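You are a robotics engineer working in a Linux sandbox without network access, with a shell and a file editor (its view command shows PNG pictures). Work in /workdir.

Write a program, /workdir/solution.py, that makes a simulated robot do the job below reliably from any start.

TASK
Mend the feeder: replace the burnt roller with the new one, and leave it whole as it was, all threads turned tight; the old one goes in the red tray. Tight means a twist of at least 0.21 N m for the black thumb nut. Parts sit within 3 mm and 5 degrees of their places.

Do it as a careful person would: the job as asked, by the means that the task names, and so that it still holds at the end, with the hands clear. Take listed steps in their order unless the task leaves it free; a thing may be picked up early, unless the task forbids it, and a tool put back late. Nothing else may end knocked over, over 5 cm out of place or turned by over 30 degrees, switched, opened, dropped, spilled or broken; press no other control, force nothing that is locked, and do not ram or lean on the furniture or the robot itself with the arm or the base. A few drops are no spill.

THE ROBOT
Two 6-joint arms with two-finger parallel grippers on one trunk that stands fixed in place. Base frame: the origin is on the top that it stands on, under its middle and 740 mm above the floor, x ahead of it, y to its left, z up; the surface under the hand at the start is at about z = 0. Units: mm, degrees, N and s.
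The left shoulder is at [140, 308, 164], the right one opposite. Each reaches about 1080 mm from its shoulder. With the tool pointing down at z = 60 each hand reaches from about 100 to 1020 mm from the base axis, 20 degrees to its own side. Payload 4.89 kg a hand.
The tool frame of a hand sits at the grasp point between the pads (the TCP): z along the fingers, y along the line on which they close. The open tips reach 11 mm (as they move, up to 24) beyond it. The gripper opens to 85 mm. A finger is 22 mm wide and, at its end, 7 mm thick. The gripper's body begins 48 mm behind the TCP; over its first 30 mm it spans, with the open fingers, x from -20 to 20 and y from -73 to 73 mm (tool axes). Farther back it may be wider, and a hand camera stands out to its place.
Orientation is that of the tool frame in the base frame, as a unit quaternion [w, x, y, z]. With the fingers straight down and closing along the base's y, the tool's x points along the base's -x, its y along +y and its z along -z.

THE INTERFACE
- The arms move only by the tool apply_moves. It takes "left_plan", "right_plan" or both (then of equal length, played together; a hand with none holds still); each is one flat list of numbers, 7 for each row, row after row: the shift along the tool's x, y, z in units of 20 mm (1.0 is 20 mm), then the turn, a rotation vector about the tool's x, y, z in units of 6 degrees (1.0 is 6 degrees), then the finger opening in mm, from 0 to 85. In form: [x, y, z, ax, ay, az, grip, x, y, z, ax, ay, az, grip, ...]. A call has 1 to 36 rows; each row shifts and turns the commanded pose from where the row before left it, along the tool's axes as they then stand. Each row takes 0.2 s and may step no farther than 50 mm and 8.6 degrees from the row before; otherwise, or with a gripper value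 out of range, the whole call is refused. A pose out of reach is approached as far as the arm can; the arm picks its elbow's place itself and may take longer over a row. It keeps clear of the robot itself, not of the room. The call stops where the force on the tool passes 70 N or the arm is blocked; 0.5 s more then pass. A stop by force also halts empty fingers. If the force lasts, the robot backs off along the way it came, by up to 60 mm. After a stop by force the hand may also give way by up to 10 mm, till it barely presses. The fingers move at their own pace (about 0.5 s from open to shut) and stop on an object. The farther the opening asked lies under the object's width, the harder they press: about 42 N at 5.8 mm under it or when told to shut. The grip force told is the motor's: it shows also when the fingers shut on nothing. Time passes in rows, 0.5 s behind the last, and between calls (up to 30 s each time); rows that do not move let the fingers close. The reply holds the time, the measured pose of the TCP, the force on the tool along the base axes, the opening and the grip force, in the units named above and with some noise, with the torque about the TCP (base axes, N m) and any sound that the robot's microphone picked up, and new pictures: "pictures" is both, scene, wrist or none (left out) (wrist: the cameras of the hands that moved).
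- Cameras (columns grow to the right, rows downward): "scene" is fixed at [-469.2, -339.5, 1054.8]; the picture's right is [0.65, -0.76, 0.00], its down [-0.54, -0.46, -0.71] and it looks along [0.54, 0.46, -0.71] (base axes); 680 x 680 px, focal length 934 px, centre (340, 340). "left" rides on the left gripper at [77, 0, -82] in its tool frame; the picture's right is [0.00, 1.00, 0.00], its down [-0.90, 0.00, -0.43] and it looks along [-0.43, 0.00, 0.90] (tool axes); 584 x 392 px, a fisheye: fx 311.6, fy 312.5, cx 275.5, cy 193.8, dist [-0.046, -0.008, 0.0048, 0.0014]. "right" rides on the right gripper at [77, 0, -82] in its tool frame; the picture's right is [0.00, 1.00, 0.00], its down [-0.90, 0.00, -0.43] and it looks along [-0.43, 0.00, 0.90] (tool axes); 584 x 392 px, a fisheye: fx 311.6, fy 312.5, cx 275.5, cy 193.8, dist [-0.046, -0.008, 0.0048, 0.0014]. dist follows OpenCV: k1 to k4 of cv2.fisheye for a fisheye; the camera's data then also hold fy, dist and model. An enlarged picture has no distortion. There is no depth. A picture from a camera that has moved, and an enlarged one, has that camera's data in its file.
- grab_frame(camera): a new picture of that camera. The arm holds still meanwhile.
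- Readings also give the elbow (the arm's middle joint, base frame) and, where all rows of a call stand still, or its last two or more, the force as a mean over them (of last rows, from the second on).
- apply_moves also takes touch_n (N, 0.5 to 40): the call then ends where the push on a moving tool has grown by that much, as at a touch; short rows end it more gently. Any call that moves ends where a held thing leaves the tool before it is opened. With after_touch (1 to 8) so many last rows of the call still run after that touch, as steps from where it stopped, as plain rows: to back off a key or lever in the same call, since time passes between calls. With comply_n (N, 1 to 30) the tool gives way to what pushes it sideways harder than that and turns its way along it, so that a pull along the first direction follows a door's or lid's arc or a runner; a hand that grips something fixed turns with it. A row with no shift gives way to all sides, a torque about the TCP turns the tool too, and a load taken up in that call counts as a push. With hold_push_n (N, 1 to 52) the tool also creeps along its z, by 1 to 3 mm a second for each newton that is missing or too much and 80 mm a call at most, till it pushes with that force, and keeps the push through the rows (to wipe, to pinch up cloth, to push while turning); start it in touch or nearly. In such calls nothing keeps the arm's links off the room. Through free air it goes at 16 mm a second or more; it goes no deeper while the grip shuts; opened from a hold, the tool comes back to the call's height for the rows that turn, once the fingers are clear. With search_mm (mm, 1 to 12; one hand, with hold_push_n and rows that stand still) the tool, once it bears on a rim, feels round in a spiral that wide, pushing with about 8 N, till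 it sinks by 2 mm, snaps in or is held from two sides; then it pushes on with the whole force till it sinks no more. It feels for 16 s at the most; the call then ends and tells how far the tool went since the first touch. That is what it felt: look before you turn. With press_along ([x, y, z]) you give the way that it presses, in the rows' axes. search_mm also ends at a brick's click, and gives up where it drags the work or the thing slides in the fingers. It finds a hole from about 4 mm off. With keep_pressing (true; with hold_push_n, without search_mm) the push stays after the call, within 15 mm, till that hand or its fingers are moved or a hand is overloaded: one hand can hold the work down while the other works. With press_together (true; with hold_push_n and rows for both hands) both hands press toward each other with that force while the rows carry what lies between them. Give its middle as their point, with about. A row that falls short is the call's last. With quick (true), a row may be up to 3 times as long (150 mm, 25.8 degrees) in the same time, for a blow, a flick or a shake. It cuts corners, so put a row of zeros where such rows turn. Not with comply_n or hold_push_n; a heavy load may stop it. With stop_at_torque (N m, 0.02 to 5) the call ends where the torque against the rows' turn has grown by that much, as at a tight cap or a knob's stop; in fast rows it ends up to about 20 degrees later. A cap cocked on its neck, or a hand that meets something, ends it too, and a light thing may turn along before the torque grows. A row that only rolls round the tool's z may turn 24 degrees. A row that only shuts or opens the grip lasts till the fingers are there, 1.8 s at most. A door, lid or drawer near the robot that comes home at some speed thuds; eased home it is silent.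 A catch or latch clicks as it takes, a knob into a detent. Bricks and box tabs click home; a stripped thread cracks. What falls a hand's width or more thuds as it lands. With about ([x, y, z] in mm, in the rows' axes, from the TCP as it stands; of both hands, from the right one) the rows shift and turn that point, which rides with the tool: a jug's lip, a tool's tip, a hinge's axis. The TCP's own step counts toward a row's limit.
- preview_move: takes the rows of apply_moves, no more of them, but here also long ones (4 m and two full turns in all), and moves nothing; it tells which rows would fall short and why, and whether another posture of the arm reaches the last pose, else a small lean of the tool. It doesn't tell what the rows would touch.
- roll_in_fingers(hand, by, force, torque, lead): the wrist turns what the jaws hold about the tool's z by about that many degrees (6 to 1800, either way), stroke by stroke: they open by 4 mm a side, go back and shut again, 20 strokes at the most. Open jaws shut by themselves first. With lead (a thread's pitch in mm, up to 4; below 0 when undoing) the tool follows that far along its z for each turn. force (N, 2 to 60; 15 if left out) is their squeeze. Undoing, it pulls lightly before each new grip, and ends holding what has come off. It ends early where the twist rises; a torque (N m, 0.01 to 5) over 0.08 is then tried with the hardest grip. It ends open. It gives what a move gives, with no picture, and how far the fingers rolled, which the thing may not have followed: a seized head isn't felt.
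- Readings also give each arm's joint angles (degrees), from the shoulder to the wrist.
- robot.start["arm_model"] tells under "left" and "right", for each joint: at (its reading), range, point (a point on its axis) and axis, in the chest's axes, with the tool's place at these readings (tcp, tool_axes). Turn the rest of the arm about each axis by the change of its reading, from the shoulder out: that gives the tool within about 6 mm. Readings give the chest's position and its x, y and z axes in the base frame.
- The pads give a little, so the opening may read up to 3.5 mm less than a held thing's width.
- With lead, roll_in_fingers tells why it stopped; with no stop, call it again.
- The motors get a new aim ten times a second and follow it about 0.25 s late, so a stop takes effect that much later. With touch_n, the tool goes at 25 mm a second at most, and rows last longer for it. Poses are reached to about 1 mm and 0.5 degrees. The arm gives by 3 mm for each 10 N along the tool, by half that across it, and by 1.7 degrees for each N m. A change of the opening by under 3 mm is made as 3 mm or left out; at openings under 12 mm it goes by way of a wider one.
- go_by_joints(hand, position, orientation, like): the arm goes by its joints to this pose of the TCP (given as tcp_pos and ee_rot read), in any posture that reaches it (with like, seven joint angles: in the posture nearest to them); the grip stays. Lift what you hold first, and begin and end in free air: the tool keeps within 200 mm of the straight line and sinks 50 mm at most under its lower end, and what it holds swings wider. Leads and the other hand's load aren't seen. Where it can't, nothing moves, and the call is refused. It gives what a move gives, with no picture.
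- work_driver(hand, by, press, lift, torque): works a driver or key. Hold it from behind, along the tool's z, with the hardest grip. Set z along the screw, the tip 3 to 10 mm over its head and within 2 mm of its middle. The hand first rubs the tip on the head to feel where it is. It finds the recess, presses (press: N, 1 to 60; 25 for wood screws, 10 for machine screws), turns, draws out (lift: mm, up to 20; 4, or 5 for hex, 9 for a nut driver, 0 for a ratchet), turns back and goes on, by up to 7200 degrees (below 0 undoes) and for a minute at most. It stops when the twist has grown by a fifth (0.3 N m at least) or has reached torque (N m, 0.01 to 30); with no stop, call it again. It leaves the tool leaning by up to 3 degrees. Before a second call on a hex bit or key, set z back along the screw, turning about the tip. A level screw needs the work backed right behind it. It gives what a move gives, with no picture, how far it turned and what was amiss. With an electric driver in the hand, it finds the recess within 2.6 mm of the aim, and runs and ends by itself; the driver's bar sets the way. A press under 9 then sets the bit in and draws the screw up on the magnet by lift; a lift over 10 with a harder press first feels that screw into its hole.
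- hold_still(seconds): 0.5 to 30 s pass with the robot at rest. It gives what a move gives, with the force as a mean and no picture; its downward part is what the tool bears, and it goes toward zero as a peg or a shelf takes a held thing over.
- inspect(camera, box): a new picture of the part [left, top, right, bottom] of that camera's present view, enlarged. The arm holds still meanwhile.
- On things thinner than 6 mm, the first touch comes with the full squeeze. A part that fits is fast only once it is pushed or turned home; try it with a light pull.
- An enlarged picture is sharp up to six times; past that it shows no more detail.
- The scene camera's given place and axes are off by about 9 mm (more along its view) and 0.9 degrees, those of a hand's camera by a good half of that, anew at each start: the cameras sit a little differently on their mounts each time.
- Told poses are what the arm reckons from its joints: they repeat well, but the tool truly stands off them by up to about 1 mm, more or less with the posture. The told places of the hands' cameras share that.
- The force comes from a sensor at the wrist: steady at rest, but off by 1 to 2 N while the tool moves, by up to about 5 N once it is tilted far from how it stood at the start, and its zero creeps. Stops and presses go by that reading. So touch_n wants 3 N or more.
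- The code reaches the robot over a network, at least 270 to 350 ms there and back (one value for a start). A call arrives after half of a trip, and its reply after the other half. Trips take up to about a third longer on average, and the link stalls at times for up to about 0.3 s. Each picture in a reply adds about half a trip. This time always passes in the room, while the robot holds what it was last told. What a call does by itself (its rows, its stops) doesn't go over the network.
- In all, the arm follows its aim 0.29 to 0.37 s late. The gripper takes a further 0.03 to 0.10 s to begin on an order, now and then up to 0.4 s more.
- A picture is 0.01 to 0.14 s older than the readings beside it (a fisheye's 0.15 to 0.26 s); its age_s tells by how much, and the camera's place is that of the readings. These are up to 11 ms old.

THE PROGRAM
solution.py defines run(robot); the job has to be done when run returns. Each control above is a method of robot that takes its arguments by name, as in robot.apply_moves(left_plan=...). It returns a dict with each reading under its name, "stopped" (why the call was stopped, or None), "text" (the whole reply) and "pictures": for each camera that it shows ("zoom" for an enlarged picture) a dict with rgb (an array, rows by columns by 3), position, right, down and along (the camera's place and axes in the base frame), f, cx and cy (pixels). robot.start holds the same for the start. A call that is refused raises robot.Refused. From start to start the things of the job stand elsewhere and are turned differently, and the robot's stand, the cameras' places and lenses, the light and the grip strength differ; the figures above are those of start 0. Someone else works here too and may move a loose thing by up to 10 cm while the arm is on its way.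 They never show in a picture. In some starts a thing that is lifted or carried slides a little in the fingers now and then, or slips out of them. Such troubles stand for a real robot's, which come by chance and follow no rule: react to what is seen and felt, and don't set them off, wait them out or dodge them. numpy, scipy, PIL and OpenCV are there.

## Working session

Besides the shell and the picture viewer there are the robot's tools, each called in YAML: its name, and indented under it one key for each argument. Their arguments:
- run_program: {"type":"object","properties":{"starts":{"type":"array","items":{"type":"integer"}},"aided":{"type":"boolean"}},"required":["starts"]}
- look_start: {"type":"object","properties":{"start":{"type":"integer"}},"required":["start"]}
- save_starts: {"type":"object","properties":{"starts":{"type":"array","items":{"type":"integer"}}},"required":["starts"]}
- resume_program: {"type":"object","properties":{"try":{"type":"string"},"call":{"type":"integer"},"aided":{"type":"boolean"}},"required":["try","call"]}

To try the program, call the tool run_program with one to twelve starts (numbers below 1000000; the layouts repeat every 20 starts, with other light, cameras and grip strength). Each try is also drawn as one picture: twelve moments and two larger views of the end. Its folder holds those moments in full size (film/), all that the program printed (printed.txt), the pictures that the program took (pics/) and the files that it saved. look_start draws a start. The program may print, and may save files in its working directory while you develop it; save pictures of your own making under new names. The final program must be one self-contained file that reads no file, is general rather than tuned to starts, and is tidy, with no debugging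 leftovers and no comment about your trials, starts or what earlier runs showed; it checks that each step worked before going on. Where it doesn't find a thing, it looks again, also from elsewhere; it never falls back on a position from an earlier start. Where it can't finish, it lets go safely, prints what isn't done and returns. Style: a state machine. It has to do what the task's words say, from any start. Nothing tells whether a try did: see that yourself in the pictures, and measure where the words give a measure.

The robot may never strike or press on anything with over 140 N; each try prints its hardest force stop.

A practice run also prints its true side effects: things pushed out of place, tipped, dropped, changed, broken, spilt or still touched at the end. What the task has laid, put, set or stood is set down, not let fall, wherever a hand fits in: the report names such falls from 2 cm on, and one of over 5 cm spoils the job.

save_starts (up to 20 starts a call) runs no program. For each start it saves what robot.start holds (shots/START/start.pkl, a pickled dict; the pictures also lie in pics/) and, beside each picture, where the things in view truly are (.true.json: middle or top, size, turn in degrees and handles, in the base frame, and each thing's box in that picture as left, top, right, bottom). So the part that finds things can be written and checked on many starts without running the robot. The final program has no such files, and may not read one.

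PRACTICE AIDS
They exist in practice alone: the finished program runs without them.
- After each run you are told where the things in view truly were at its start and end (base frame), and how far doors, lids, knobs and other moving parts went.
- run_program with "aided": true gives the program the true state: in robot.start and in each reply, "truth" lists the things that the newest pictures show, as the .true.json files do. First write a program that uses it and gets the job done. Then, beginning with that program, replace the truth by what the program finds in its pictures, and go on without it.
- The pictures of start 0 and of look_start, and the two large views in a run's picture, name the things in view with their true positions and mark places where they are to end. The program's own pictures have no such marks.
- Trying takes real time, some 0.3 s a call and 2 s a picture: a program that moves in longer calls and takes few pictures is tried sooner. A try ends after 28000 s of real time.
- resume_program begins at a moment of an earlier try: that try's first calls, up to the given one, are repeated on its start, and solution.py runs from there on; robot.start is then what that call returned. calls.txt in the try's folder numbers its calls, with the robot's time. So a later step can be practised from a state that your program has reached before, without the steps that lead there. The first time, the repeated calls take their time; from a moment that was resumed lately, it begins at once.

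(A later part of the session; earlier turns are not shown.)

View /workdir/v/a.png

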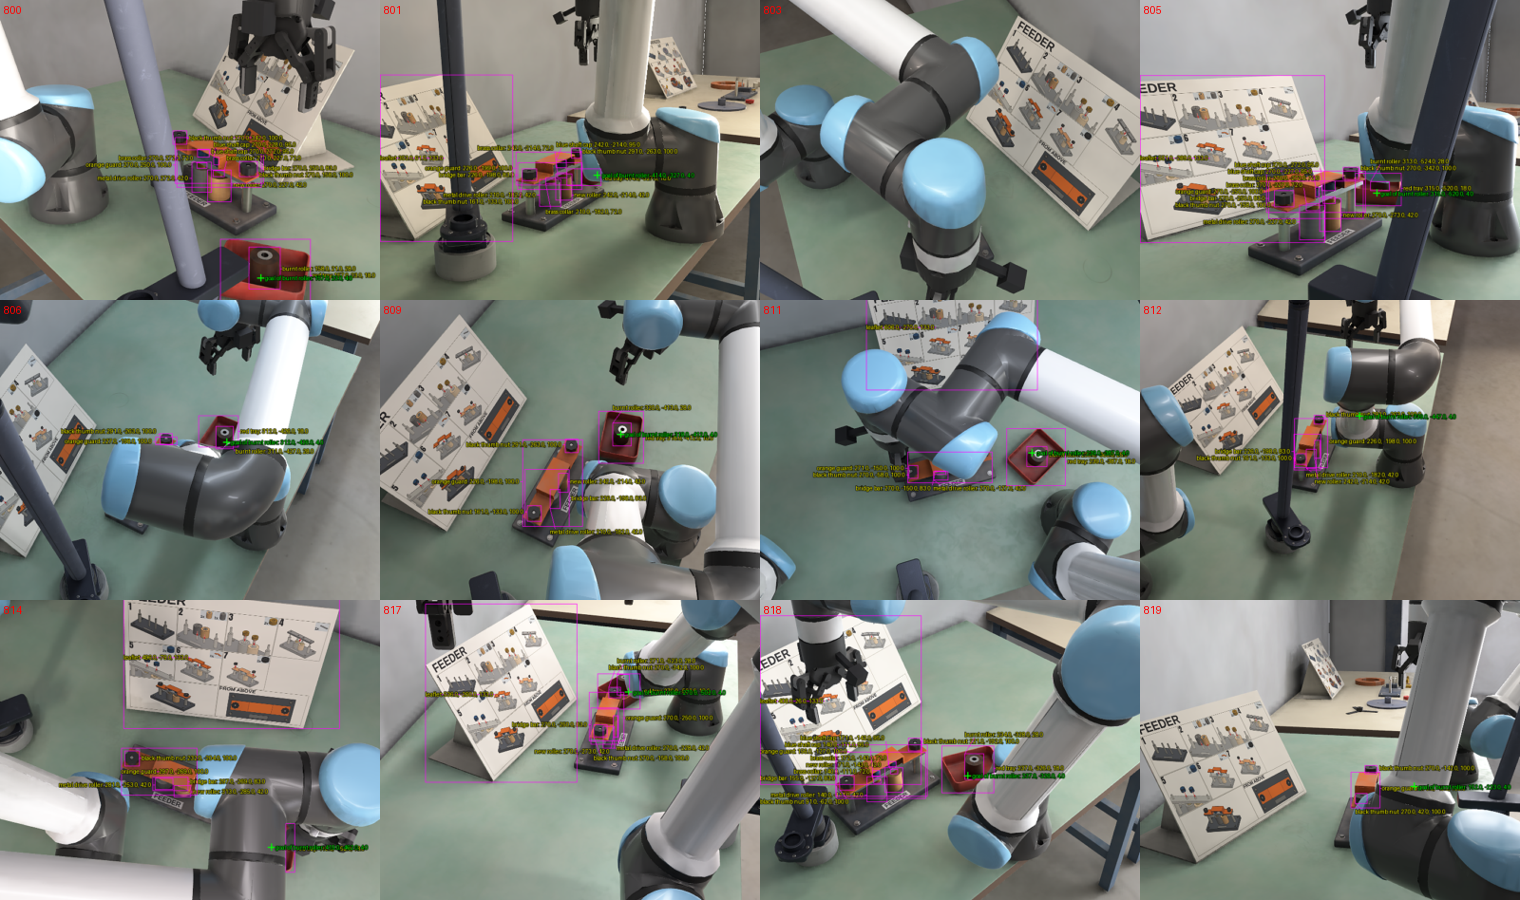

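run_program:
  starts: [902,904,905,907,908,910,913,915,916,917,918,919]

```text
start 902: the program ran to its end; ended at 1000 s after 418 calls; force stops 0; side effects: none; picture: runs/033_start902/film.png
truly, at the start (base frame, mm): metal drive roller middle [281.0, -253.0, 42.0], turned -45.0 degrees; new roller middle [317.0, -120.0, 24.0], turned -168.0 degrees; brass collar middle [313.0, -285.0, 72.0], turned -45.0 degrees; bridge bar middle [297.0, -269.0, 83.0], turned -45.0 degrees; orange guard middle [297.0, -269.0, 100.0], turned -45.0 degrees; blue shaft cap middle [281.0, -253.0, 95.0], turned -45.0 degrees; blue shaft cap middle [313.0, -285.0, 95.0], turned -45.0 degrees; black thumb nut middle [232.0, -204.0, 100.0], turned -45.0 degrees; black thumb nut middle [362.0, -334.0, 100.0], turned -45.0 degrees; burnt roller middle [313.0, -285.0, 42.0], turned -45.0 degrees; scrap top [268.0, -439.0, 4.0], turned -140.0 degrees; leaflet middle [473.0, -13.0, 133.0], turned -36.0 degrees
truly, at the end (base frame, mm): metal drive roller middle [281.0, -253.0, 42.0], turned -45.0 degrees; new roller middle [313.0, -284.0, 42.0], turned -153.0 degrees; bridge bar middle [297.0, -269.0, 83.0], turned -45.0 degrees; orange guard middle [297.0, -268.0, 100.0], turned -45.0 degrees; black thumb nut middle [232.0, -204.0, 100.0], turned -145.0 degrees; black thumb nut middle [362.0, -334.0, 100.0], turned -167.0 degrees; burnt roller middle [295.0, -418.0, 28.0], turned -125.0 degrees; scrap top [268.0, -439.0, 4.0], turned -140.0 degrees; red tray middle [268.0, -439.0, 18.0], turned -140.0 degrees
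The thumb nut is on the table.
The thumb nut is on the table.
The guard is on the table.
The cap is on the table.
The cap is on the table.
The bridge bar is on the table.
The collar is on the table.
The burnt roller is in the red tray.
The new roller is on the feeder.
The collar is on the feeder.
The bridge bar has slid in the fingers; taking it anew.
The bridge bar is on the feeder.
The cap is on the feeder.
The cap is on the feeder.
The guard is on the feeder.
Tightened a thumb nut to 0.33 N m.
The thumb nut is on the feeder.
Tightened a thumb nut to 0.37 N m.
The thumb nut is on the feeder.
The feeder is mended.

start 904: the program ran to its end; ended at 1076 s after 436 calls; force stops 0; side effects: none; picture: runs/033_start904/film.png
truly, at the start (base frame, mm): metal drive roller middle [270.0, -127.0, 42.0], turned -90.0 degrees; new roller middle [392.0, -204.0, 24.0], turned -19.0 degrees; bridge bar middle [270.0, -150.0, 83.0], turned -90.0 degrees; orange guard middle [270.0, -150.0, 100.0], turned -90.0 degrees; black thumb nut middle [270.0, -58.0, 100.0], turned -90.0 degrees; black thumb nut middle [270.0, -242.0, 100.0], turned -90.0 degrees; burnt roller middle [270.0, -172.0, 42.0], turned -90.0 degrees; scrap top [241.0, -371.0, 4.0], turned -72.0 degrees; leaflet middle [577.0, -274.0, 133.0], turned -81.0 degrees; red tray middle [241.0, -371.0, 18.0], turned -72.0 degrees
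truly, at the end (base frame, mm): metal drive roller middle [270.0, -127.0, 42.0], turned -90.0 degrees; new roller middle [270.0, -172.0, 42.0], turned -170.0 degrees; bridge bar middle [270.0, -150.0, 83.0], turned -90.0 degrees; orange guard middle [270.0, -151.0, 100.0], turned -90.0 degrees; black thumb nut middle [270.0, -58.0, 100.0], turned 62.0 degrees; black thumb nut middle [270.0, -242.0, 100.0], turned -9.0 degrees; burnt roller middle [239.0, -370.0, 28.0], turned 123.0 degrees; scrap top [241.0, -371.0, 4.0], turned -72.0 degrees; red tray middle [241.0, -371.0, 18.0], turned -72.0 degrees; leaflet middle [577.0, -274.0, 133.0], turned -81.0 degrees
The thumb nut is on the table.
The thumb nut is on the table.
The guard is on the table.
The cap is on the table.
The cap is on the table.
The bridge bar is on the table.
The collar is on the table.
The burnt roller needs another grip to go into the tray.
The burnt roller is in the red tray.
The new roller is on the feeder.
The collar is on the feeder.
The bridge bar is on the feeder.
Setback in PICK: the cap is no longer between the fingers.
Setback in PICK: the cap is not where it was seen.
Found the cap on the table.
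The cap is on the feeder.
The cap is on the feeder.
The guard is on the feeder.
Tightened a thumb nut to 0.34 N m.
The thumb nut is on the feeder.
The thumb nut has slid in the fingers; taking it anew.
Tightened a thumb nut to 0.36 N m.
The thumb nut is on the feeder.
The feeder is mended.

start 905: the program ran to its end; ended at 1012 s after 413 calls; force stops 0; side effects: none; picture: runs/033_start905/film.png
truly, at the start (base frame, mm): metal drive roller middle [270.0, -227.0, 42.0], turned -90.0 degrees; new roller middle [111.0, -231.0, 24.0], turned -135.0 degrees; brass collar middle [270.0, -227.0, 72.0], turned -90.0 degrees; brass collar middle [270.0, -272.0, 72.0], turned -90.0 degrees; bridge bar middle [270.0, -250.0, 83.0], turned -90.0 degrees; orange guard middle [270.0, -250.0, 100.0], turned -90.0 degrees; blue shaft cap middle [270.0, -227.0, 95.0], turned -90.0 degrees; blue shaft cap middle [270.0, -272.0, 95.0], turned -90.0 degrees; black thumb nut middle [270.0, -158.0, 100.0], turned -90.0 degrees; black thumb nut middle [270.0, -342.0, 100.0], turned -90.0 degrees; burnt roller middle [270.0, -272.0, 42.0], turned -90.0 degrees; scrap top [315.0, -520.0, 4.0], turned -63.0 degrees; leaflet middle [551.0, -289.0, 133.0], turned -102.0 degrees; red tray middle [315.0, -520.0, 18.0], turned -63.0 degrees
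truly, at the end (base frame, mm): metal drive roller middle [270.0, -227.0, 42.0], turned -90.0 degrees; new roller middle [270.0, -273.0, 42.0], turned 66.0 degrees; bridge bar middle [270.0, -250.0, 83.0], turned -90.0 degrees; orange guard middle [271.0, -249.0, 100.0], turned -90.0 degrees; black thumb nut middle [270.0, -158.0, 100.0], turned 87.0 degrees; black thumb nut middle [270.0, -342.0, 100.0], turned -179.0 degrees; burnt roller middle [315.0, -521.0, 28.0], turned -138.0 degrees; scrap top [315.0, -520.0, 4.0], turned -63.0 degrees; red tray middle [315.0, -520.0, 18.0], turned -63.0 degrees; leaflet middle [551.0, -289.0, 133.0], turned -102.0 degrees
The thumb nut is on the table.
The thumb nut is on the table.
The guard is on the table.
The cap is on the table.
The cap is on the table.
The bridge bar is on the table.
The collar is on the table.
The burnt roller is in the red tray.
The new roller is on the feeder.
The collar is on the feeder.
The bridge bar is on the feeder.
The cap is on the feeder.
The cap is on the feeder.
The guard is on the feeder.
Tightened a thumb nut to 0.35 N m.
The thumb nut is on the feeder.
Tightened a thumb nut to 0.46 N m.
The thumb nut is on the feeder.
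The feeder is mended.

start 907: the program ran to its end; ended at 987 s after 386 calls; force stops 0; side effects: none; picture: runs/033_start907/film.png
truly, at the start (base frame, mm): metal drive roller middle [281.0, -253.0, 42.0], turned -45.0 degrees; new roller middle [166.0, -112.0, 24.0], turned -101.0 degrees; brass collar middle [281.0, -253.0, 72.0], turned -45.0 degrees; brass collar middle [313.0, -285.0, 72.0], turned -45.0 degrees; bridge bar middle [297.0, -269.0, 83.0], turned -45.0 degrees; orange guard middle [297.0, -269.0, 100.0], turned -45.0 degrees; blue shaft cap middle [281.0, -253.0, 95.0], turned -45.0 degrees; black thumb nut middle [232.0, -204.0, 100.0], turned -45.0 degrees; black thumb nut middle [362.0, -334.0, 100.0], turned -45.0 degrees; burnt roller middle [313.0, -285.0, 42.0], turned -45.0 degrees; scrap top [539.0, -389.0, 4.0], turned -75.0 degrees; leaflet middle [451.0, -8.0, 133.0], turned -56.0 degrees; red tray middle [539.0, -389.0, 18.0], turned -75.0 degrees
truly, at the end (base frame, mm): metal drive roller middle [281.0, -253.0, 42.0], turned -45.0 degrees; new roller middle [312.0, -285.0, 42.0], turned 160.0 degrees; brass collar middle [281.0, -253.0, 72.0], turned -45.0 degrees; brass collar middle [313.0, -285.0, 72.0], turned -45.0 degrees; bridge bar middle [297.0, -269.0, 83.0], turned -45.0 degrees; orange guard middle [298.0, -269.0, 100.0], turned -45.0 degrees; blue shaft cap middle [281.0, -253.0, 95.0], turned -64.0 degrees; black thumb nut middle [232.0, -204.0, 100.0], turned 176.0 degrees; black thumb nut middle [362.0, -334.0, 100.0], turned -166.0 degrees; burnt roller middle [541.0, -391.0, 28.0], turned -1.0 degrees; scrap top [539.0, -389.0, 4.0], turned -75.0 degrees; red tray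 middle [539.0, -389.0, 18.0], turned -75.0 degrees; leaflet middle [451.0, -8.0, 133.0], turned -56.0 degrees
The thumb nut is on the table.
The thumb nut is on the table.
The guard is on the table.
The cap is on the table.
The cap is on the table.
The bridge bar is on the table.
The collar is on the table.
The burnt roller is in the red tray.
The new roller is on the feeder.
The collar is on the feeder.
The bridge bar is on the feeder.
The cap is on the feeder.
The cap is on the feeder.
The guard is on the feeder.
Tightened a thumb nut to 0.30 N m.
The thumb nut is on the feeder.
Tightened a thumb nut to 0.41 N m.
The thumb nut is on the feeder.
The feeder is mended.

start 908: the program ran to its end; ended at 1023 s after 431 calls; force stops 0; side effects: none; picture: runs/033_start908/film.png
truly, at the start (base frame, mm): metal drive roller middle [281.0, -253.0, 42.0], turned -45.0 degrees; new roller middle [143.0, -162.0, 24.0], turned 127.0 degrees; brass collar middle [281.0, -253.0, 72.0], turned -45.0 degrees; brass collar middle [313.0, -285.0, 72.0], turned -45.0 degrees; bridge bar middle [297.0, -269.0, 83.0], turned -45.0 degrees; orange guard middle [297.0, -269.0, 100.0], turned -45.0 degrees; blue shaft cap middle [281.0, -253.0, 95.0], turned -45.0 degrees; blue shaft cap middle [313.0, -285.0, 95.0], turned -45.0 degrees; black thumb nut middle [232.0, -204.0, 100.0], turned -45.0 degrees; black thumb nut middle [362.0, -334.0, 100.0], turned -45.0 degrees; burnt roller middle [313.0, -285.0, 42.0], turned -45.0 degrees; scrap top [295.0, -463.0, 4.0], turned -45.0 degrees; leaflet middle [564.0, -159.0, 133.0], turned -50.0 degrees; red tray middle [295.0, -463.0, 18.0], turned -45.0 degrees
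truly, at the end (base frame, mm): metal drive roller middle [281.0, -253.0, 42.0], turned -45.0 degrees; new roller middle [313.0, -284.0, 42.0], turned 86.0 degrees; brass collar middle [281.0, -253.0, 72.0], turned -45.0 degrees; brass collar middle [313.0, -284.0, 72.0], turned -45.0 degrees; bridge bar middle [297.0, -268.0, 83.0], turned -45.0 degrees; orange guard middle [298.0, -269.0, 100.0], turned -45.0 degrees; blue shaft cap middle [281.0, -253.0, 95.0], turned 27.0 degrees; blue shaft cap middle [313.0, -285.0, 95.0], turned -45.0 degrees; black thumb nut middle [232.0, -204.0, 100.0], turned 44.0 degrees; black thumb nut middle [362.0, -334.0, 100.0], turned -169.0 degrees; burnt roller middle [298.0, -461.0, 28.0], turned -90.0 degrees; scrap top [295.0, -463.0, 4.0], turned -45.0 degrees; red tray middle [295.0, -463.0, 18.0], turned -45.0 degrees
The thumb nut is on the table.
The thumb nut is on the table.
The guard is on the table.
The cap is on the table.
The cap is on the table.
The bridge bar is on the table.
The collar is on the table.
The burnt roller is in the red tray.
The new roller is on the feeder.
The collar is on the feeder.
Setback in PICK: the bridge bar is no longer between the fingers.
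Setback in PICK: the bridge bar is not where it was seen.
Found the bridge bar on the table.
Setback in PICK: the bridge bar cannot be taken in the usual way.
The bridge bar is on the feeder.
The cap is on the feeder.
The cap is on the feeder.
The guard is on the feeder.
Tightened a thumb nut to 0.37 N m.
The thumb nut is on the feeder.
Tightened a thumb nut to 0.33 N m.
The thumb nut is on the feeder.
The feeder is mended.

start 910: the program ran to its end; ended at 948 s after 379 calls; force stops 0; side effects: none; picture: runs/033_start910/film.png
truly, at the start (base frame, mm): metal drive roller middle [270.0, -28.0, 42.0], turned -90.0 degrees; new roller middle [145.0, -45.0, 24.0], turned 137.0 degrees; bridge bar middle [270.0, -50.0, 83.0], turned -90.0 degrees; orange guard middle [270.0, -50.0, 100.0], turned -90.0 degrees; black thumb nut middle [270.0, 42.0, 100.0], turned -90.0 degrees; black thumb nut middle [270.0, -142.0, 100.0], turned -90.0 degrees; burnt roller middle [270.0, -72.0, 42.0], turned -90.0 degrees; scrap top [246.0, -281.0, 4.0], turned -116.0 degrees; leaflet middle [603.0, -142.0, 133.0], turned -93.0 degrees; red tray middle [246.0, -281.0, 18.0], turned -116.0 degrees
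truly, at the end (base frame, mm): metal drive roller middle [270.0, -28.0, 42.0], turned -90.0 degrees; new roller middle [270.0, -73.0, 42.0], turned -161.0 degrees; bridge bar middle [270.0, -50.0, 83.0], turned -90.0 degrees; orange guard middle [271.0, -50.0, 100.0], turned -90.0 degrees; black thumb nut middle [270.0, 42.0, 100.0], turned -156.0 degrees; black thumb nut middle [270.0, -142.0, 100.0], turned 1.0 degrees; burnt roller middle [246.0, -279.0, 28.0], turned -177.0 degrees; scrap top [246.0, -280.0, 4.0], turned -116.0 degrees; red tray middle [246.0, -280.0, 18.0], turned -116.0 degrees; leaflet middle [603.0, -142.0, 133.0], turned -93.0 degrees
The thumb nut is on the table.
The thumb nut is on the table.
The guard is on the table.
The cap is on the table.
The cap is on the table.
The bridge bar is on the table.
The collar is on the table.
The burnt roller is in the red tray.
The new roller is on the feeder.
The collar is on the feeder.
The bridge bar is on the feeder.
The cap is on the feeder.
The cap is on the feeder.
The guard is on the feeder.
Tightened a thumb nut to 0.42 N m.
The thumb nut is on the feeder.
Tightened a thumb nut to 0.37 N m.
The thumb nut is on the feeder.
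The feeder is mended.

start 913: the program ran to its end; ended at 928 s after 382 calls; force stops 0; side effects: none; picture: runs/033_start913/film.png
truly, at the start (base frame, mm): metal drive roller middle [270.0, 72.0, 42.0], turned -90.0 degrees; new roller middle [141.0, 56.0, 24.0], turned 6.0 degrees; bridge bar middle [270.0, 50.0, 83.0], turned -90.0 degrees; orange guard middle [270.0, 50.0, 100.0], turned -90.0 degrees; black thumb nut middle [270.0, 142.0, 100.0], turned -90.0 degrees; black thumb nut middle [270.0, -42.0, 100.0], turned -90.0 degrees; burnt roller middle [270.0, 28.0, 42.0], turned -90.0 degrees; scrap top [296.0, -214.0, 4.0], turned -83.0 degrees; leaflet middle [603.0, -22.0, 133.0], turned -106.0 degrees; red tray middle [296.0, -214.0, 18.0], turned -83.0 degrees
truly, at the end (base frame, mm): metal drive roller middle [270.0, 72.0, 42.0], turned -90.0 degrees; new roller middle [270.0, 28.0, 42.0], turned 65.0 degrees; brass collar middle [270.0, 27.0, 72.0], turned -90.0 degrees; bridge bar middle [270.0, 50.0, 83.0], turned -90.0 degrees; orange guard middle [270.0, 50.0, 100.0], turned -90.0 degrees; blue shaft cap middle [270.0, 72.0, 95.0], turned -81.0 degrees; black thumb nut middle [270.0, 142.0, 100.0], turned 170.0 degrees; black thumb nut middle [270.0, -42.0, 100.0], turned -27.0 degrees; burnt roller middle [293.0, -216.0, 28.0], turned -144.0 degrees; scrap top [296.0, -214.0, 4.0], turned -83.0 degrees; red tray middle [296.0, -214.0, 18.0], turned -83.0 degrees; leaflet middle [603.0, -22.0, 133.0], turned -106.0 degrees
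The thumb nut is on the table.
The thumb nut is on the table.
The guard is on the table.
The cap is on the table.
The cap is on the table.
The bridge bar is on the table.
The collar is on the table.
The burnt roller is in the red tray.
The new roller is on the feeder.
The collar is on the feeder.
The bridge bar is on the feeder.
The cap is on the feeder.
The cap is on the feeder.
The guard is on the feeder.
Tightened a thumb nut to 0.31 N m.
The thumb nut is on the feeder.
Tightened a thumb nut to 0.31 N m.
The thumb nut is on the feeder.
The feeder is mended.

start 915: the program ran to its end; ended at 954 s after 380 calls; force stops 0; side effects: none; picture: runs/033_start915/film.png
truly, at the start (base frame, mm): metal drive roller middle [270.0, 72.0, 42.0], turned -90.0 degrees; new roller middle [255.0, 275.0, 24.0], turned -41.0 degrees; bridge bar middle [270.0, 50.0, 83.0], turned -90.0 degrees; orange guard middle [270.0, 50.0, 100.0], turned -90.0 degrees; black thumb nut middle [270.0, 142.0, 100.0], turned -90.0 degrees; black thumb nut middle [270.0, -42.0, 100.0], turned -90.0 degrees; burnt roller middle [270.0, 28.0, 42.0], turned -90.0 degrees; scrap top [136.0, -91.0, 4.0], turned -58.0 degrees; leaflet middle [666.0, 161.0, 133.0], turned -91.0 degrees
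truly, at the end (base frame, mm): metal drive roller middle [270.0, 72.0, 42.0], turned -90.0 degrees; new roller middle [270.0, 27.0, 42.0], turned -82.0 degrees; brass collar middle [270.0, 72.0, 72.0], turned -90.0 degrees; brass collar middle [270.0, 28.0, 72.0], turned 23.0 degrees; bridge bar middle [270.0, 50.0, 83.0], turned -90.0 degrees; orange guard middle [270.0, 50.0, 100.0], turned -90.0 degrees; blue shaft cap middle [270.0, 72.0, 95.0], turned -153.0 degrees; blue shaft cap middle [270.0, 27.0, 95.0], turned -90.0 degrees; black thumb nut middle [270.0, 142.0, 100.0], turned 167.0 degrees; black thumb nut middle [270.0, -42.0, 100.0], turned 13.0 degrees; burnt roller middle [139.0, -93.0, 28.0], turned -117.0 degrees; scrap top [136.0, -91.0, 4.0], turned -58.0 degrees; red tray middle [136.0, -91.0, 18.0], turned -58.0 degrees
The thumb nut is on the table.
The thumb nut is on the table.
The guard is on the table.
The cap is on the table.
The cap is on the table.
The bridge bar is on the table.
The collar is on the table.
The burnt roller is in the red tray.
The new roller is on the feeder.
The collar is on the feeder.
The bridge bar is on the feeder.
The cap is on the feeder.
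The cap is on the feeder.
The guard is on the feeder.
Tightened a thumb nut to 0.38 N m.
The thumb nut is on the feeder.
Tightened a thumb nut to 0.42 N m.
The thumb nut is on the feeder.
The feeder is mended.

start 916: the program ran to its end; ended at 961 s after 381 calls; force stops 0; side effects: none; picture: runs/033_start916/film.png
truly, at the start (base frame, mm): metal drive roller middle [270.0, 72.0, 42.0], turned -90.0 degrees; new roller middle [377.0, 285.0, 24.0], turned 127.0 degrees; bridge bar middle [270.0, 50.0, 83.0], turned -90.0 degrees; orange guard middle [270.0, 50.0, 100.0], turned -90.0 degrees; black thumb nut middle [270.0, 142.0, 100.0], turned -90.0 degrees; black thumb nut middle [270.0, -42.0, 100.0], turned -90.0 degrees; burnt roller middle [270.0, 28.0, 42.0], turned -90.0 degrees; scrap top [127.0, -83.0, 4.0], turned -109.0 degrees; leaflet middle [654.0, 145.0, 133.0], turned -85.0 degrees
truly, at the end (base frame, mm): metal drive roller middle [270.0, 72.0, 42.0], turned -90.0 degrees; new roller middle [270.0, 28.0, 42.0], turned 161.0 degrees; brass collar middle [270.0, 72.0, 72.0], turned -90.0 degrees; brass collar middle [270.0, 27.0, 72.0], turned -107.0 degrees; bridge bar middle [270.0, 50.0, 83.0], turned -90.0 degrees; orange guard middle [270.0, 50.0, 100.0], turned -90.0 degrees; blue shaft cap middle [270.0, 72.0, 95.0], turned -18.0 degrees; black thumb nut middle [270.0, 142.0, 100.0], turned 174.0 degrees; black thumb nut middle [270.0, -42.0, 100.0], turned -76.0 degrees; burnt roller middle [131.0, -83.0, 28.0], turned 177.0 degrees; scrap top [127.0, -83.0, 4.0], turned -109.0 degrees; red tray middle [127.0, -83.0, 18.0], turned -109.0 degrees
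The thumb nut is on the table.
The thumb nut is on the table.
The guard is on the table.
The cap is on the table.
The cap is on the table.
The bridge bar is on the table.
The collar is on the table.
The burnt roller is in the red tray.
The new roller is on the feeder.
The collar is on the feeder.
The bridge bar is on the feeder.
The cap is on the feeder.
The cap is on the feeder.
The guard is on the feeder.
Tightened a thumb nut to 0.35 N m.
The thumb nut is on the feeder.
Tightened a thumb nut to 0.31 N m.
The thumb nut is on the feeder.
The feeder is mended.

start 917: the program ran to its end; ended at 1088 s after 459 calls; force stops 0; side effects: none; picture: runs/033_start917/film.png
truly, at the start (base frame, mm): metal drive roller middle [270.0, -227.0, 42.0], turned -90.0 degrees; new roller middle [246.0, 92.0, 24.0], turned -91.0 degrees; bridge bar middle [270.0, -250.0, 83.0], turned -90.0 degrees; orange guard middle [270.0, -250.0, 100.0], turned -90.0 degrees; black thumb nut middle [270.0, -158.0, 100.0], turned -90.0 degrees; black thumb nut middle [270.0, -342.0, 100.0], turned -90.0 degrees; burnt roller middle [270.0, -272.0, 42.0], turned -90.0 degrees; scrap top [270.0, -502.0, 4.0], turned -118.0 degrees; leaflet middle [536.0, -260.0, 133.0], turned -103.0 degrees; red tray middle [270.0, -502.0, 18.0], turned -118.0 degrees
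truly, at the end (base frame, mm): metal drive roller middle [270.0, -227.0, 42.0], turned -90.0 degrees; new roller middle [270.0, -272.0, 42.0], turned 82.0 degrees; bridge bar middle [271.0, -250.0, 83.0], turned -90.0 degrees; orange guard middle [271.0, -250.0, 100.0], turned -90.0 degrees; black thumb nut middle [270.0, -158.0, 100.0], turned 89.0 degrees; black thumb nut middle [270.0, -342.0, 100.0], turned 139.0 degrees; burnt roller middle [287.0, -490.0, 28.0], turned -178.0 degrees; scrap top [270.0, -502.0, 4.0], turned -118.0 degrees; red tray middle [270.0, -502.0, 18.0], turned -118.0 degrees; leaflet middle [536.0, -260.0, 133.0], turned -103.0 degrees
The thumb nut is on the table.
The thumb nut is on the table.
The guard is on the table.
The cap is on the table.
The cap is on the table.
The bridge bar is on the table.
The collar is on the table.
The burnt roller is in the red tray.
Setback in PICK: the new roller is no longer between the fingers.
Setback in PICK: the new roller is not where it was seen.
Found the new roller on the table.
The new roller is on the feeder.
The collar is on the feeder.
The bridge bar is on the feeder.
The cap has slid in the fingers; taking it anew.
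The cap is on the feeder.
The cap is on the feeder.
The guard is on the feeder.
Tightened a thumb nut to 0.37 N m.
The thumb nut is on the feeder.
Tightened a thumb nut to 0.32 N m.
The thumb nut is on the feeder.
The feeder is mended.

start 918: the program ran to its end; ended at 1084 s after 442 calls; force stops 1, the hardest at 70 N; side effects: none; picture: runs/033_start918/film.png
truly, at the start (base frame, mm): metal drive roller middle [140.0, -111.0, 42.0], turned -45.0 degrees; new roller middle [-28.0, -256.0, 24.0], turned 146.0 degrees; brass collar middle [140.0, -111.0, 72.0], turned -45.0 degrees; brass collar middle [171.0, -143.0, 72.0], turned -45.0 degrees; bridge bar middle [156.0, -127.0, 83.0], turned -45.0 degrees; orange guard middle [156.0, -127.0, 100.0], turned -45.0 degrees; blue shaft cap middle [140.0, -111.0, 95.0], turned -45.0 degrees; blue shaft cap middle [171.0, -143.0, 95.0], turned -45.0 degrees; black thumb nut middle [91.0, -62.0, 100.0], turned -45.0 degrees; black thumb nut middle [221.0, -192.0, 100.0], turned -45.0 degrees; burnt roller middle [171.0, -143.0, 42.0], turned -45.0 degrees; scrap top [237.0, -326.0, 4.0], turned -66.0 degrees; leaflet middle [408.0, 26.0, 133.0], turned -35.0 degrees; red tray middle [237.0, -326.0, 18.0], turned -66.0 degrees
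truly, at the end (base frame, mm): metal drive roller middle [140.0, -111.0, 42.0], turned -45.0 degrees; new roller middle [171.0, -144.0, 42.0], turned 14.0 degrees; brass collar middle [140.0, -111.0, 72.0], turned -45.0 degrees; brass collar middle [172.0, -143.0, 72.0], turned -45.0 degrees; bridge bar middle [156.0, -127.0, 83.0], turned -45.0 degrees; orange guard middle [156.0, -127.0, 100.0], turned -45.0 degrees; blue shaft cap middle [140.0, -111.0, 95.0], turned -45.0 degrees; blue shaft cap middle [171.0, -143.0, 95.0], turned -29.0 degrees; black thumb nut middle [91.0, -62.0, 100.0], turned -146.0 degrees; black thumb nut middle [221.0, -192.0, 100.0], turned 44.0 degrees; burnt roller middle [235.0, -331.0, 28.0], turned 68.0 degrees; scrap top [237.0, -326.0, 4.0], turned -66.0 degrees; red tray middle [237.0, -326.0, 18.0], turned -66.0 degrees; leaflet middle [408.0, 26.0, 133.0], turned -35.0 degrees
Setback in UNSCREW: the thumb nut sticks.
The thumb nut is on the table.
The thumb nut is on the table.
The guard is on the table.
The cap is on the table.
The cap is on the table.
The bridge bar is on the table.
The collar is on the table.
The burnt roller needs another grip to go into the tray.
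The burnt roller is in the red tray.
The new roller is on the feeder.
The collar is on the feeder.
The bridge bar is on the feeder.
The cap is on the feeder.
The cap is on the feeder.
The guard is on the feeder.
Tightened a thumb nut to 0.31 N m.
The thumb nut is on the feeder.
Tightened a thumb nut to 0.33 N m.
The thumb nut is on the feeder.
The feeder is mended.

start 919: the program ran to its end; ended at 1008 s after 402 calls; force stops 0; side effects: none; picture: runs/033_start919/film.png
truly, at the start (base frame, mm): metal drive roller middle [270.0, -28.0, 42.0], turned -90.0 degrees; new roller middle [166.0, 28.0, 24.0], turned 139.0 degrees; brass collar middle [270.0, -28.0, 72.0], turned -90.0 degrees; brass collar middle [270.0, -72.0, 72.0], turned -90.0 degrees; bridge bar middle [270.0, -50.0, 83.0], turned -90.0 degrees; orange guard middle [270.0, -50.0, 100.0], turned -90.0 degrees; blue shaft cap middle [270.0, -27.0, 95.0], turned -90.0 degrees; blue shaft cap middle [270.0, -72.0, 95.0], turned -90.0 degrees; black thumb nut middle [270.0, 42.0, 100.0], turned -90.0 degrees; black thumb nut middle [270.0, -142.0, 100.0], turned -90.0 degrees; burnt roller middle [270.0, -72.0, 42.0], turned -90.0 degrees; scrap top [152.0, -223.0, 4.0], turned -120.0 degrees; leaflet middle [602.0, -46.0, 133.0], turned -109.0 degrees
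truly, at the end (base frame, mm): metal drive roller middle [270.0, -28.0, 42.0], turned -90.0 degrees; new roller middle [270.0, -73.0, 42.0], turned 87.0 degrees; bridge bar middle [270.0, -50.0, 83.0], turned -90.0 degrees; orange guard middle [270.0, -49.0, 100.0], turned -90.0 degrees; black thumb nut middle [270.0, 42.0, 100.0], turned 159.0 degrees; black thumb nut middle [270.0, -142.0, 100.0], turned 5.0 degrees; burnt roller middle [153.0, -202.0, 28.0], turned -60.0 degrees; scrap top [152.0, -223.0, 4.0], turned -120.0 degrees; red tray middle [152.0, -223.0, 18.0], turned -120.0 degrees
The thumb nut is on the table.
Setback in PARK: the thumb nut slipped out of the fingers.
Found the thumb nut on the table.
The thumb nut is on the table.
The guard is on the table.
The cap is on the table.
The cap is on the table.
The bridge bar is on the table.
The collar is on the table.
The burnt roller is in the red tray.
The new roller is on the feeder.
The collar is on the feeder.
The bridge bar is on the feeder.
The cap is on the feeder.
The cap is on the feeder.
The guard is on the feeder.
Tightened a thumb nut to 0.42 N m.
The thumb nut is on the feeder.
Tightened a thumb nut to 0.36 N m.
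The thumb nut is on the feeder.
The feeder is mended.
```

```bash
cd /workdir && cmp solution.py keep_final_v5.py && wc -l solution.py && ls runs | grep 033 && ls runs/033_start918* && cat runs/033_start918*/printed.txt && cat mont.py
```

```text
1868 solution.py
033_start902
033_start904
033_start905
033_start907
033_start908
033_start910
033_start913
033_start915
033_start916
033_start917
033_start918
033_start919
calls.txt
film
film.png
pics
printed.txt
solution.py
Setback in UNSCREW: the thumb nut sticks.
The thumb nut is on the table.
The thumb nut is on the table.
The guard is on the table.
The cap is on the table.
The cap is on the table.
The bridge bar is on the table.
The collar is on the table.
The burnt roller needs another grip to go into the tray.
The burnt roller is in the red tray.
The new roller is on the feeder.
The collar is on the feeder.
The bridge bar is on the feeder.
The cap is on the feeder.
The cap is on the feeder.
The guard is on the feeder.
Tightened a thumb nut to 0.31 N m.
The thumb nut is on the feeder.
Tightened a thumb nut to 0.33 N m.
The thumb nut is on the feeder.
The feeder is mended.
import sys,glob
from PIL import Image, ImageDraw
def mont(fs,cols=3,w=480,out='/workdir/v/a.png'):
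    ims=[Image.open(f).convert('RGB') for f in fs]
    ims=[i.resize((w,int(i.height*w/i.width)),Image.LANCZOS) for i in ims]
    rows=[ims[i:i+cols] for i in range(0,len(ims),cols)]
    H=[max(i.height for i in r) for r in rows]
    im=Image.new('RGB',(w*cols,sum(H))); d=ImageDraw.Draw(im); k=0
    for j,r in enumerate(rows):
        for i,a in enumerate(r):
            im.paste(a,(i*w,sum(H[:j]))); d.text((i*w+3,sum(H[:j])+3),fs[k].split('/')[-1],fill=(255,255,0)); k+=1
    im.save(out)
if __name__=='__main__':
    cols=int(sys.argv[1]); w=int(sys.argv[2]); mont(sys.argv[3:],cols,w)
```

```bash
cd /workdir && python3 -c "
from PIL import Image, ImageDraw
import glob
fs=sorted(glob.glob('runs/033_start*/film.png'))
for part in range(2):
    im=Image.new('RGB',(1920,900)); d=ImageDraw.Draw(im)
    for k,f in enumerate(fs[part*6:part*6+6]):
        a=Image.open(f).convert('RGB'); a=a.crop((0,a.height-400,1280,a.height)).resize((960,300),Image.LANCZOS)
        im.paste(a,((k%2)*960,(k//2)*300)); d.text(((k%2)*960+4,(k//2)*300+285),f.split('/')[1],fill=(255,255,0))
    im.save(f'v/end033_{part}.png')
"; head -60 runs/033_start918/calls.txt | cut -c1-260
```

```text
1 1.4 s apply_moves
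2 2.9 s apply_moves
3 3.3 s preview_move
4 6.9 s apply_moves
5 7.3 s grab_frame
6 7.9 s preview_move
7 12.9 s apply_moves
8 13.2 s grab_frame
9 16.4 s preview_move
10 19.5 s apply_moves
11 20.0 s preview_move
12 26.6 s apply_moves
13 26.9 s grab_frame
14 27.4 s inspect
15 28.0 s preview_move
16 32.2 s apply_moves
17 32.5 s grab_frame
18 33.1 s inspect
19 33.7 s preview_move
20 37.9 s apply_moves
21 38.2 s grab_frame
22 38.9 s inspect
23 39.5 s preview_move
24 43.6 s apply_moves
25 43.9 s grab_frame
26 44.5 s inspect
27 52.6 s preview_move
28 56.5 s apply_moves
29 56.8 s inspect
30 59.3 s apply_moves
31 63.3 s apply_moves
32 64.7 s apply_moves
33 68.2 s apply_moves
34 70.3 s apply_moves
35 71.6 s apply_moves
36 75.2 s apply_moves
37 76.1 s preview_move
38 83.7 s apply_moves
39 84.2 s inspect
40 86.8 s apply_moves
41 91.0 s apply_moves
42 92.3 s apply_moves
43 96.0 s apply_moves
44 100.9 s apply_moves
45 104.7 s apply_moves
46 109.6 s apply_moves
47 113.4 s apply_moves
48 118.2 s apply_moves
49 122.0 s apply_moves
50 126.9 s apply_moves
51 130.8 s apply_moves
52 136.1 s apply_moves
53 139.8 s apply_moves
54 144.8 s apply_moves
55 148.5 s apply_moves
56 153.4 s apply_moves
57 157.1 s apply_moves
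58 162.0 s apply_moves
59 165.8 s apply_moves
60 168.3 s apply_moves
```

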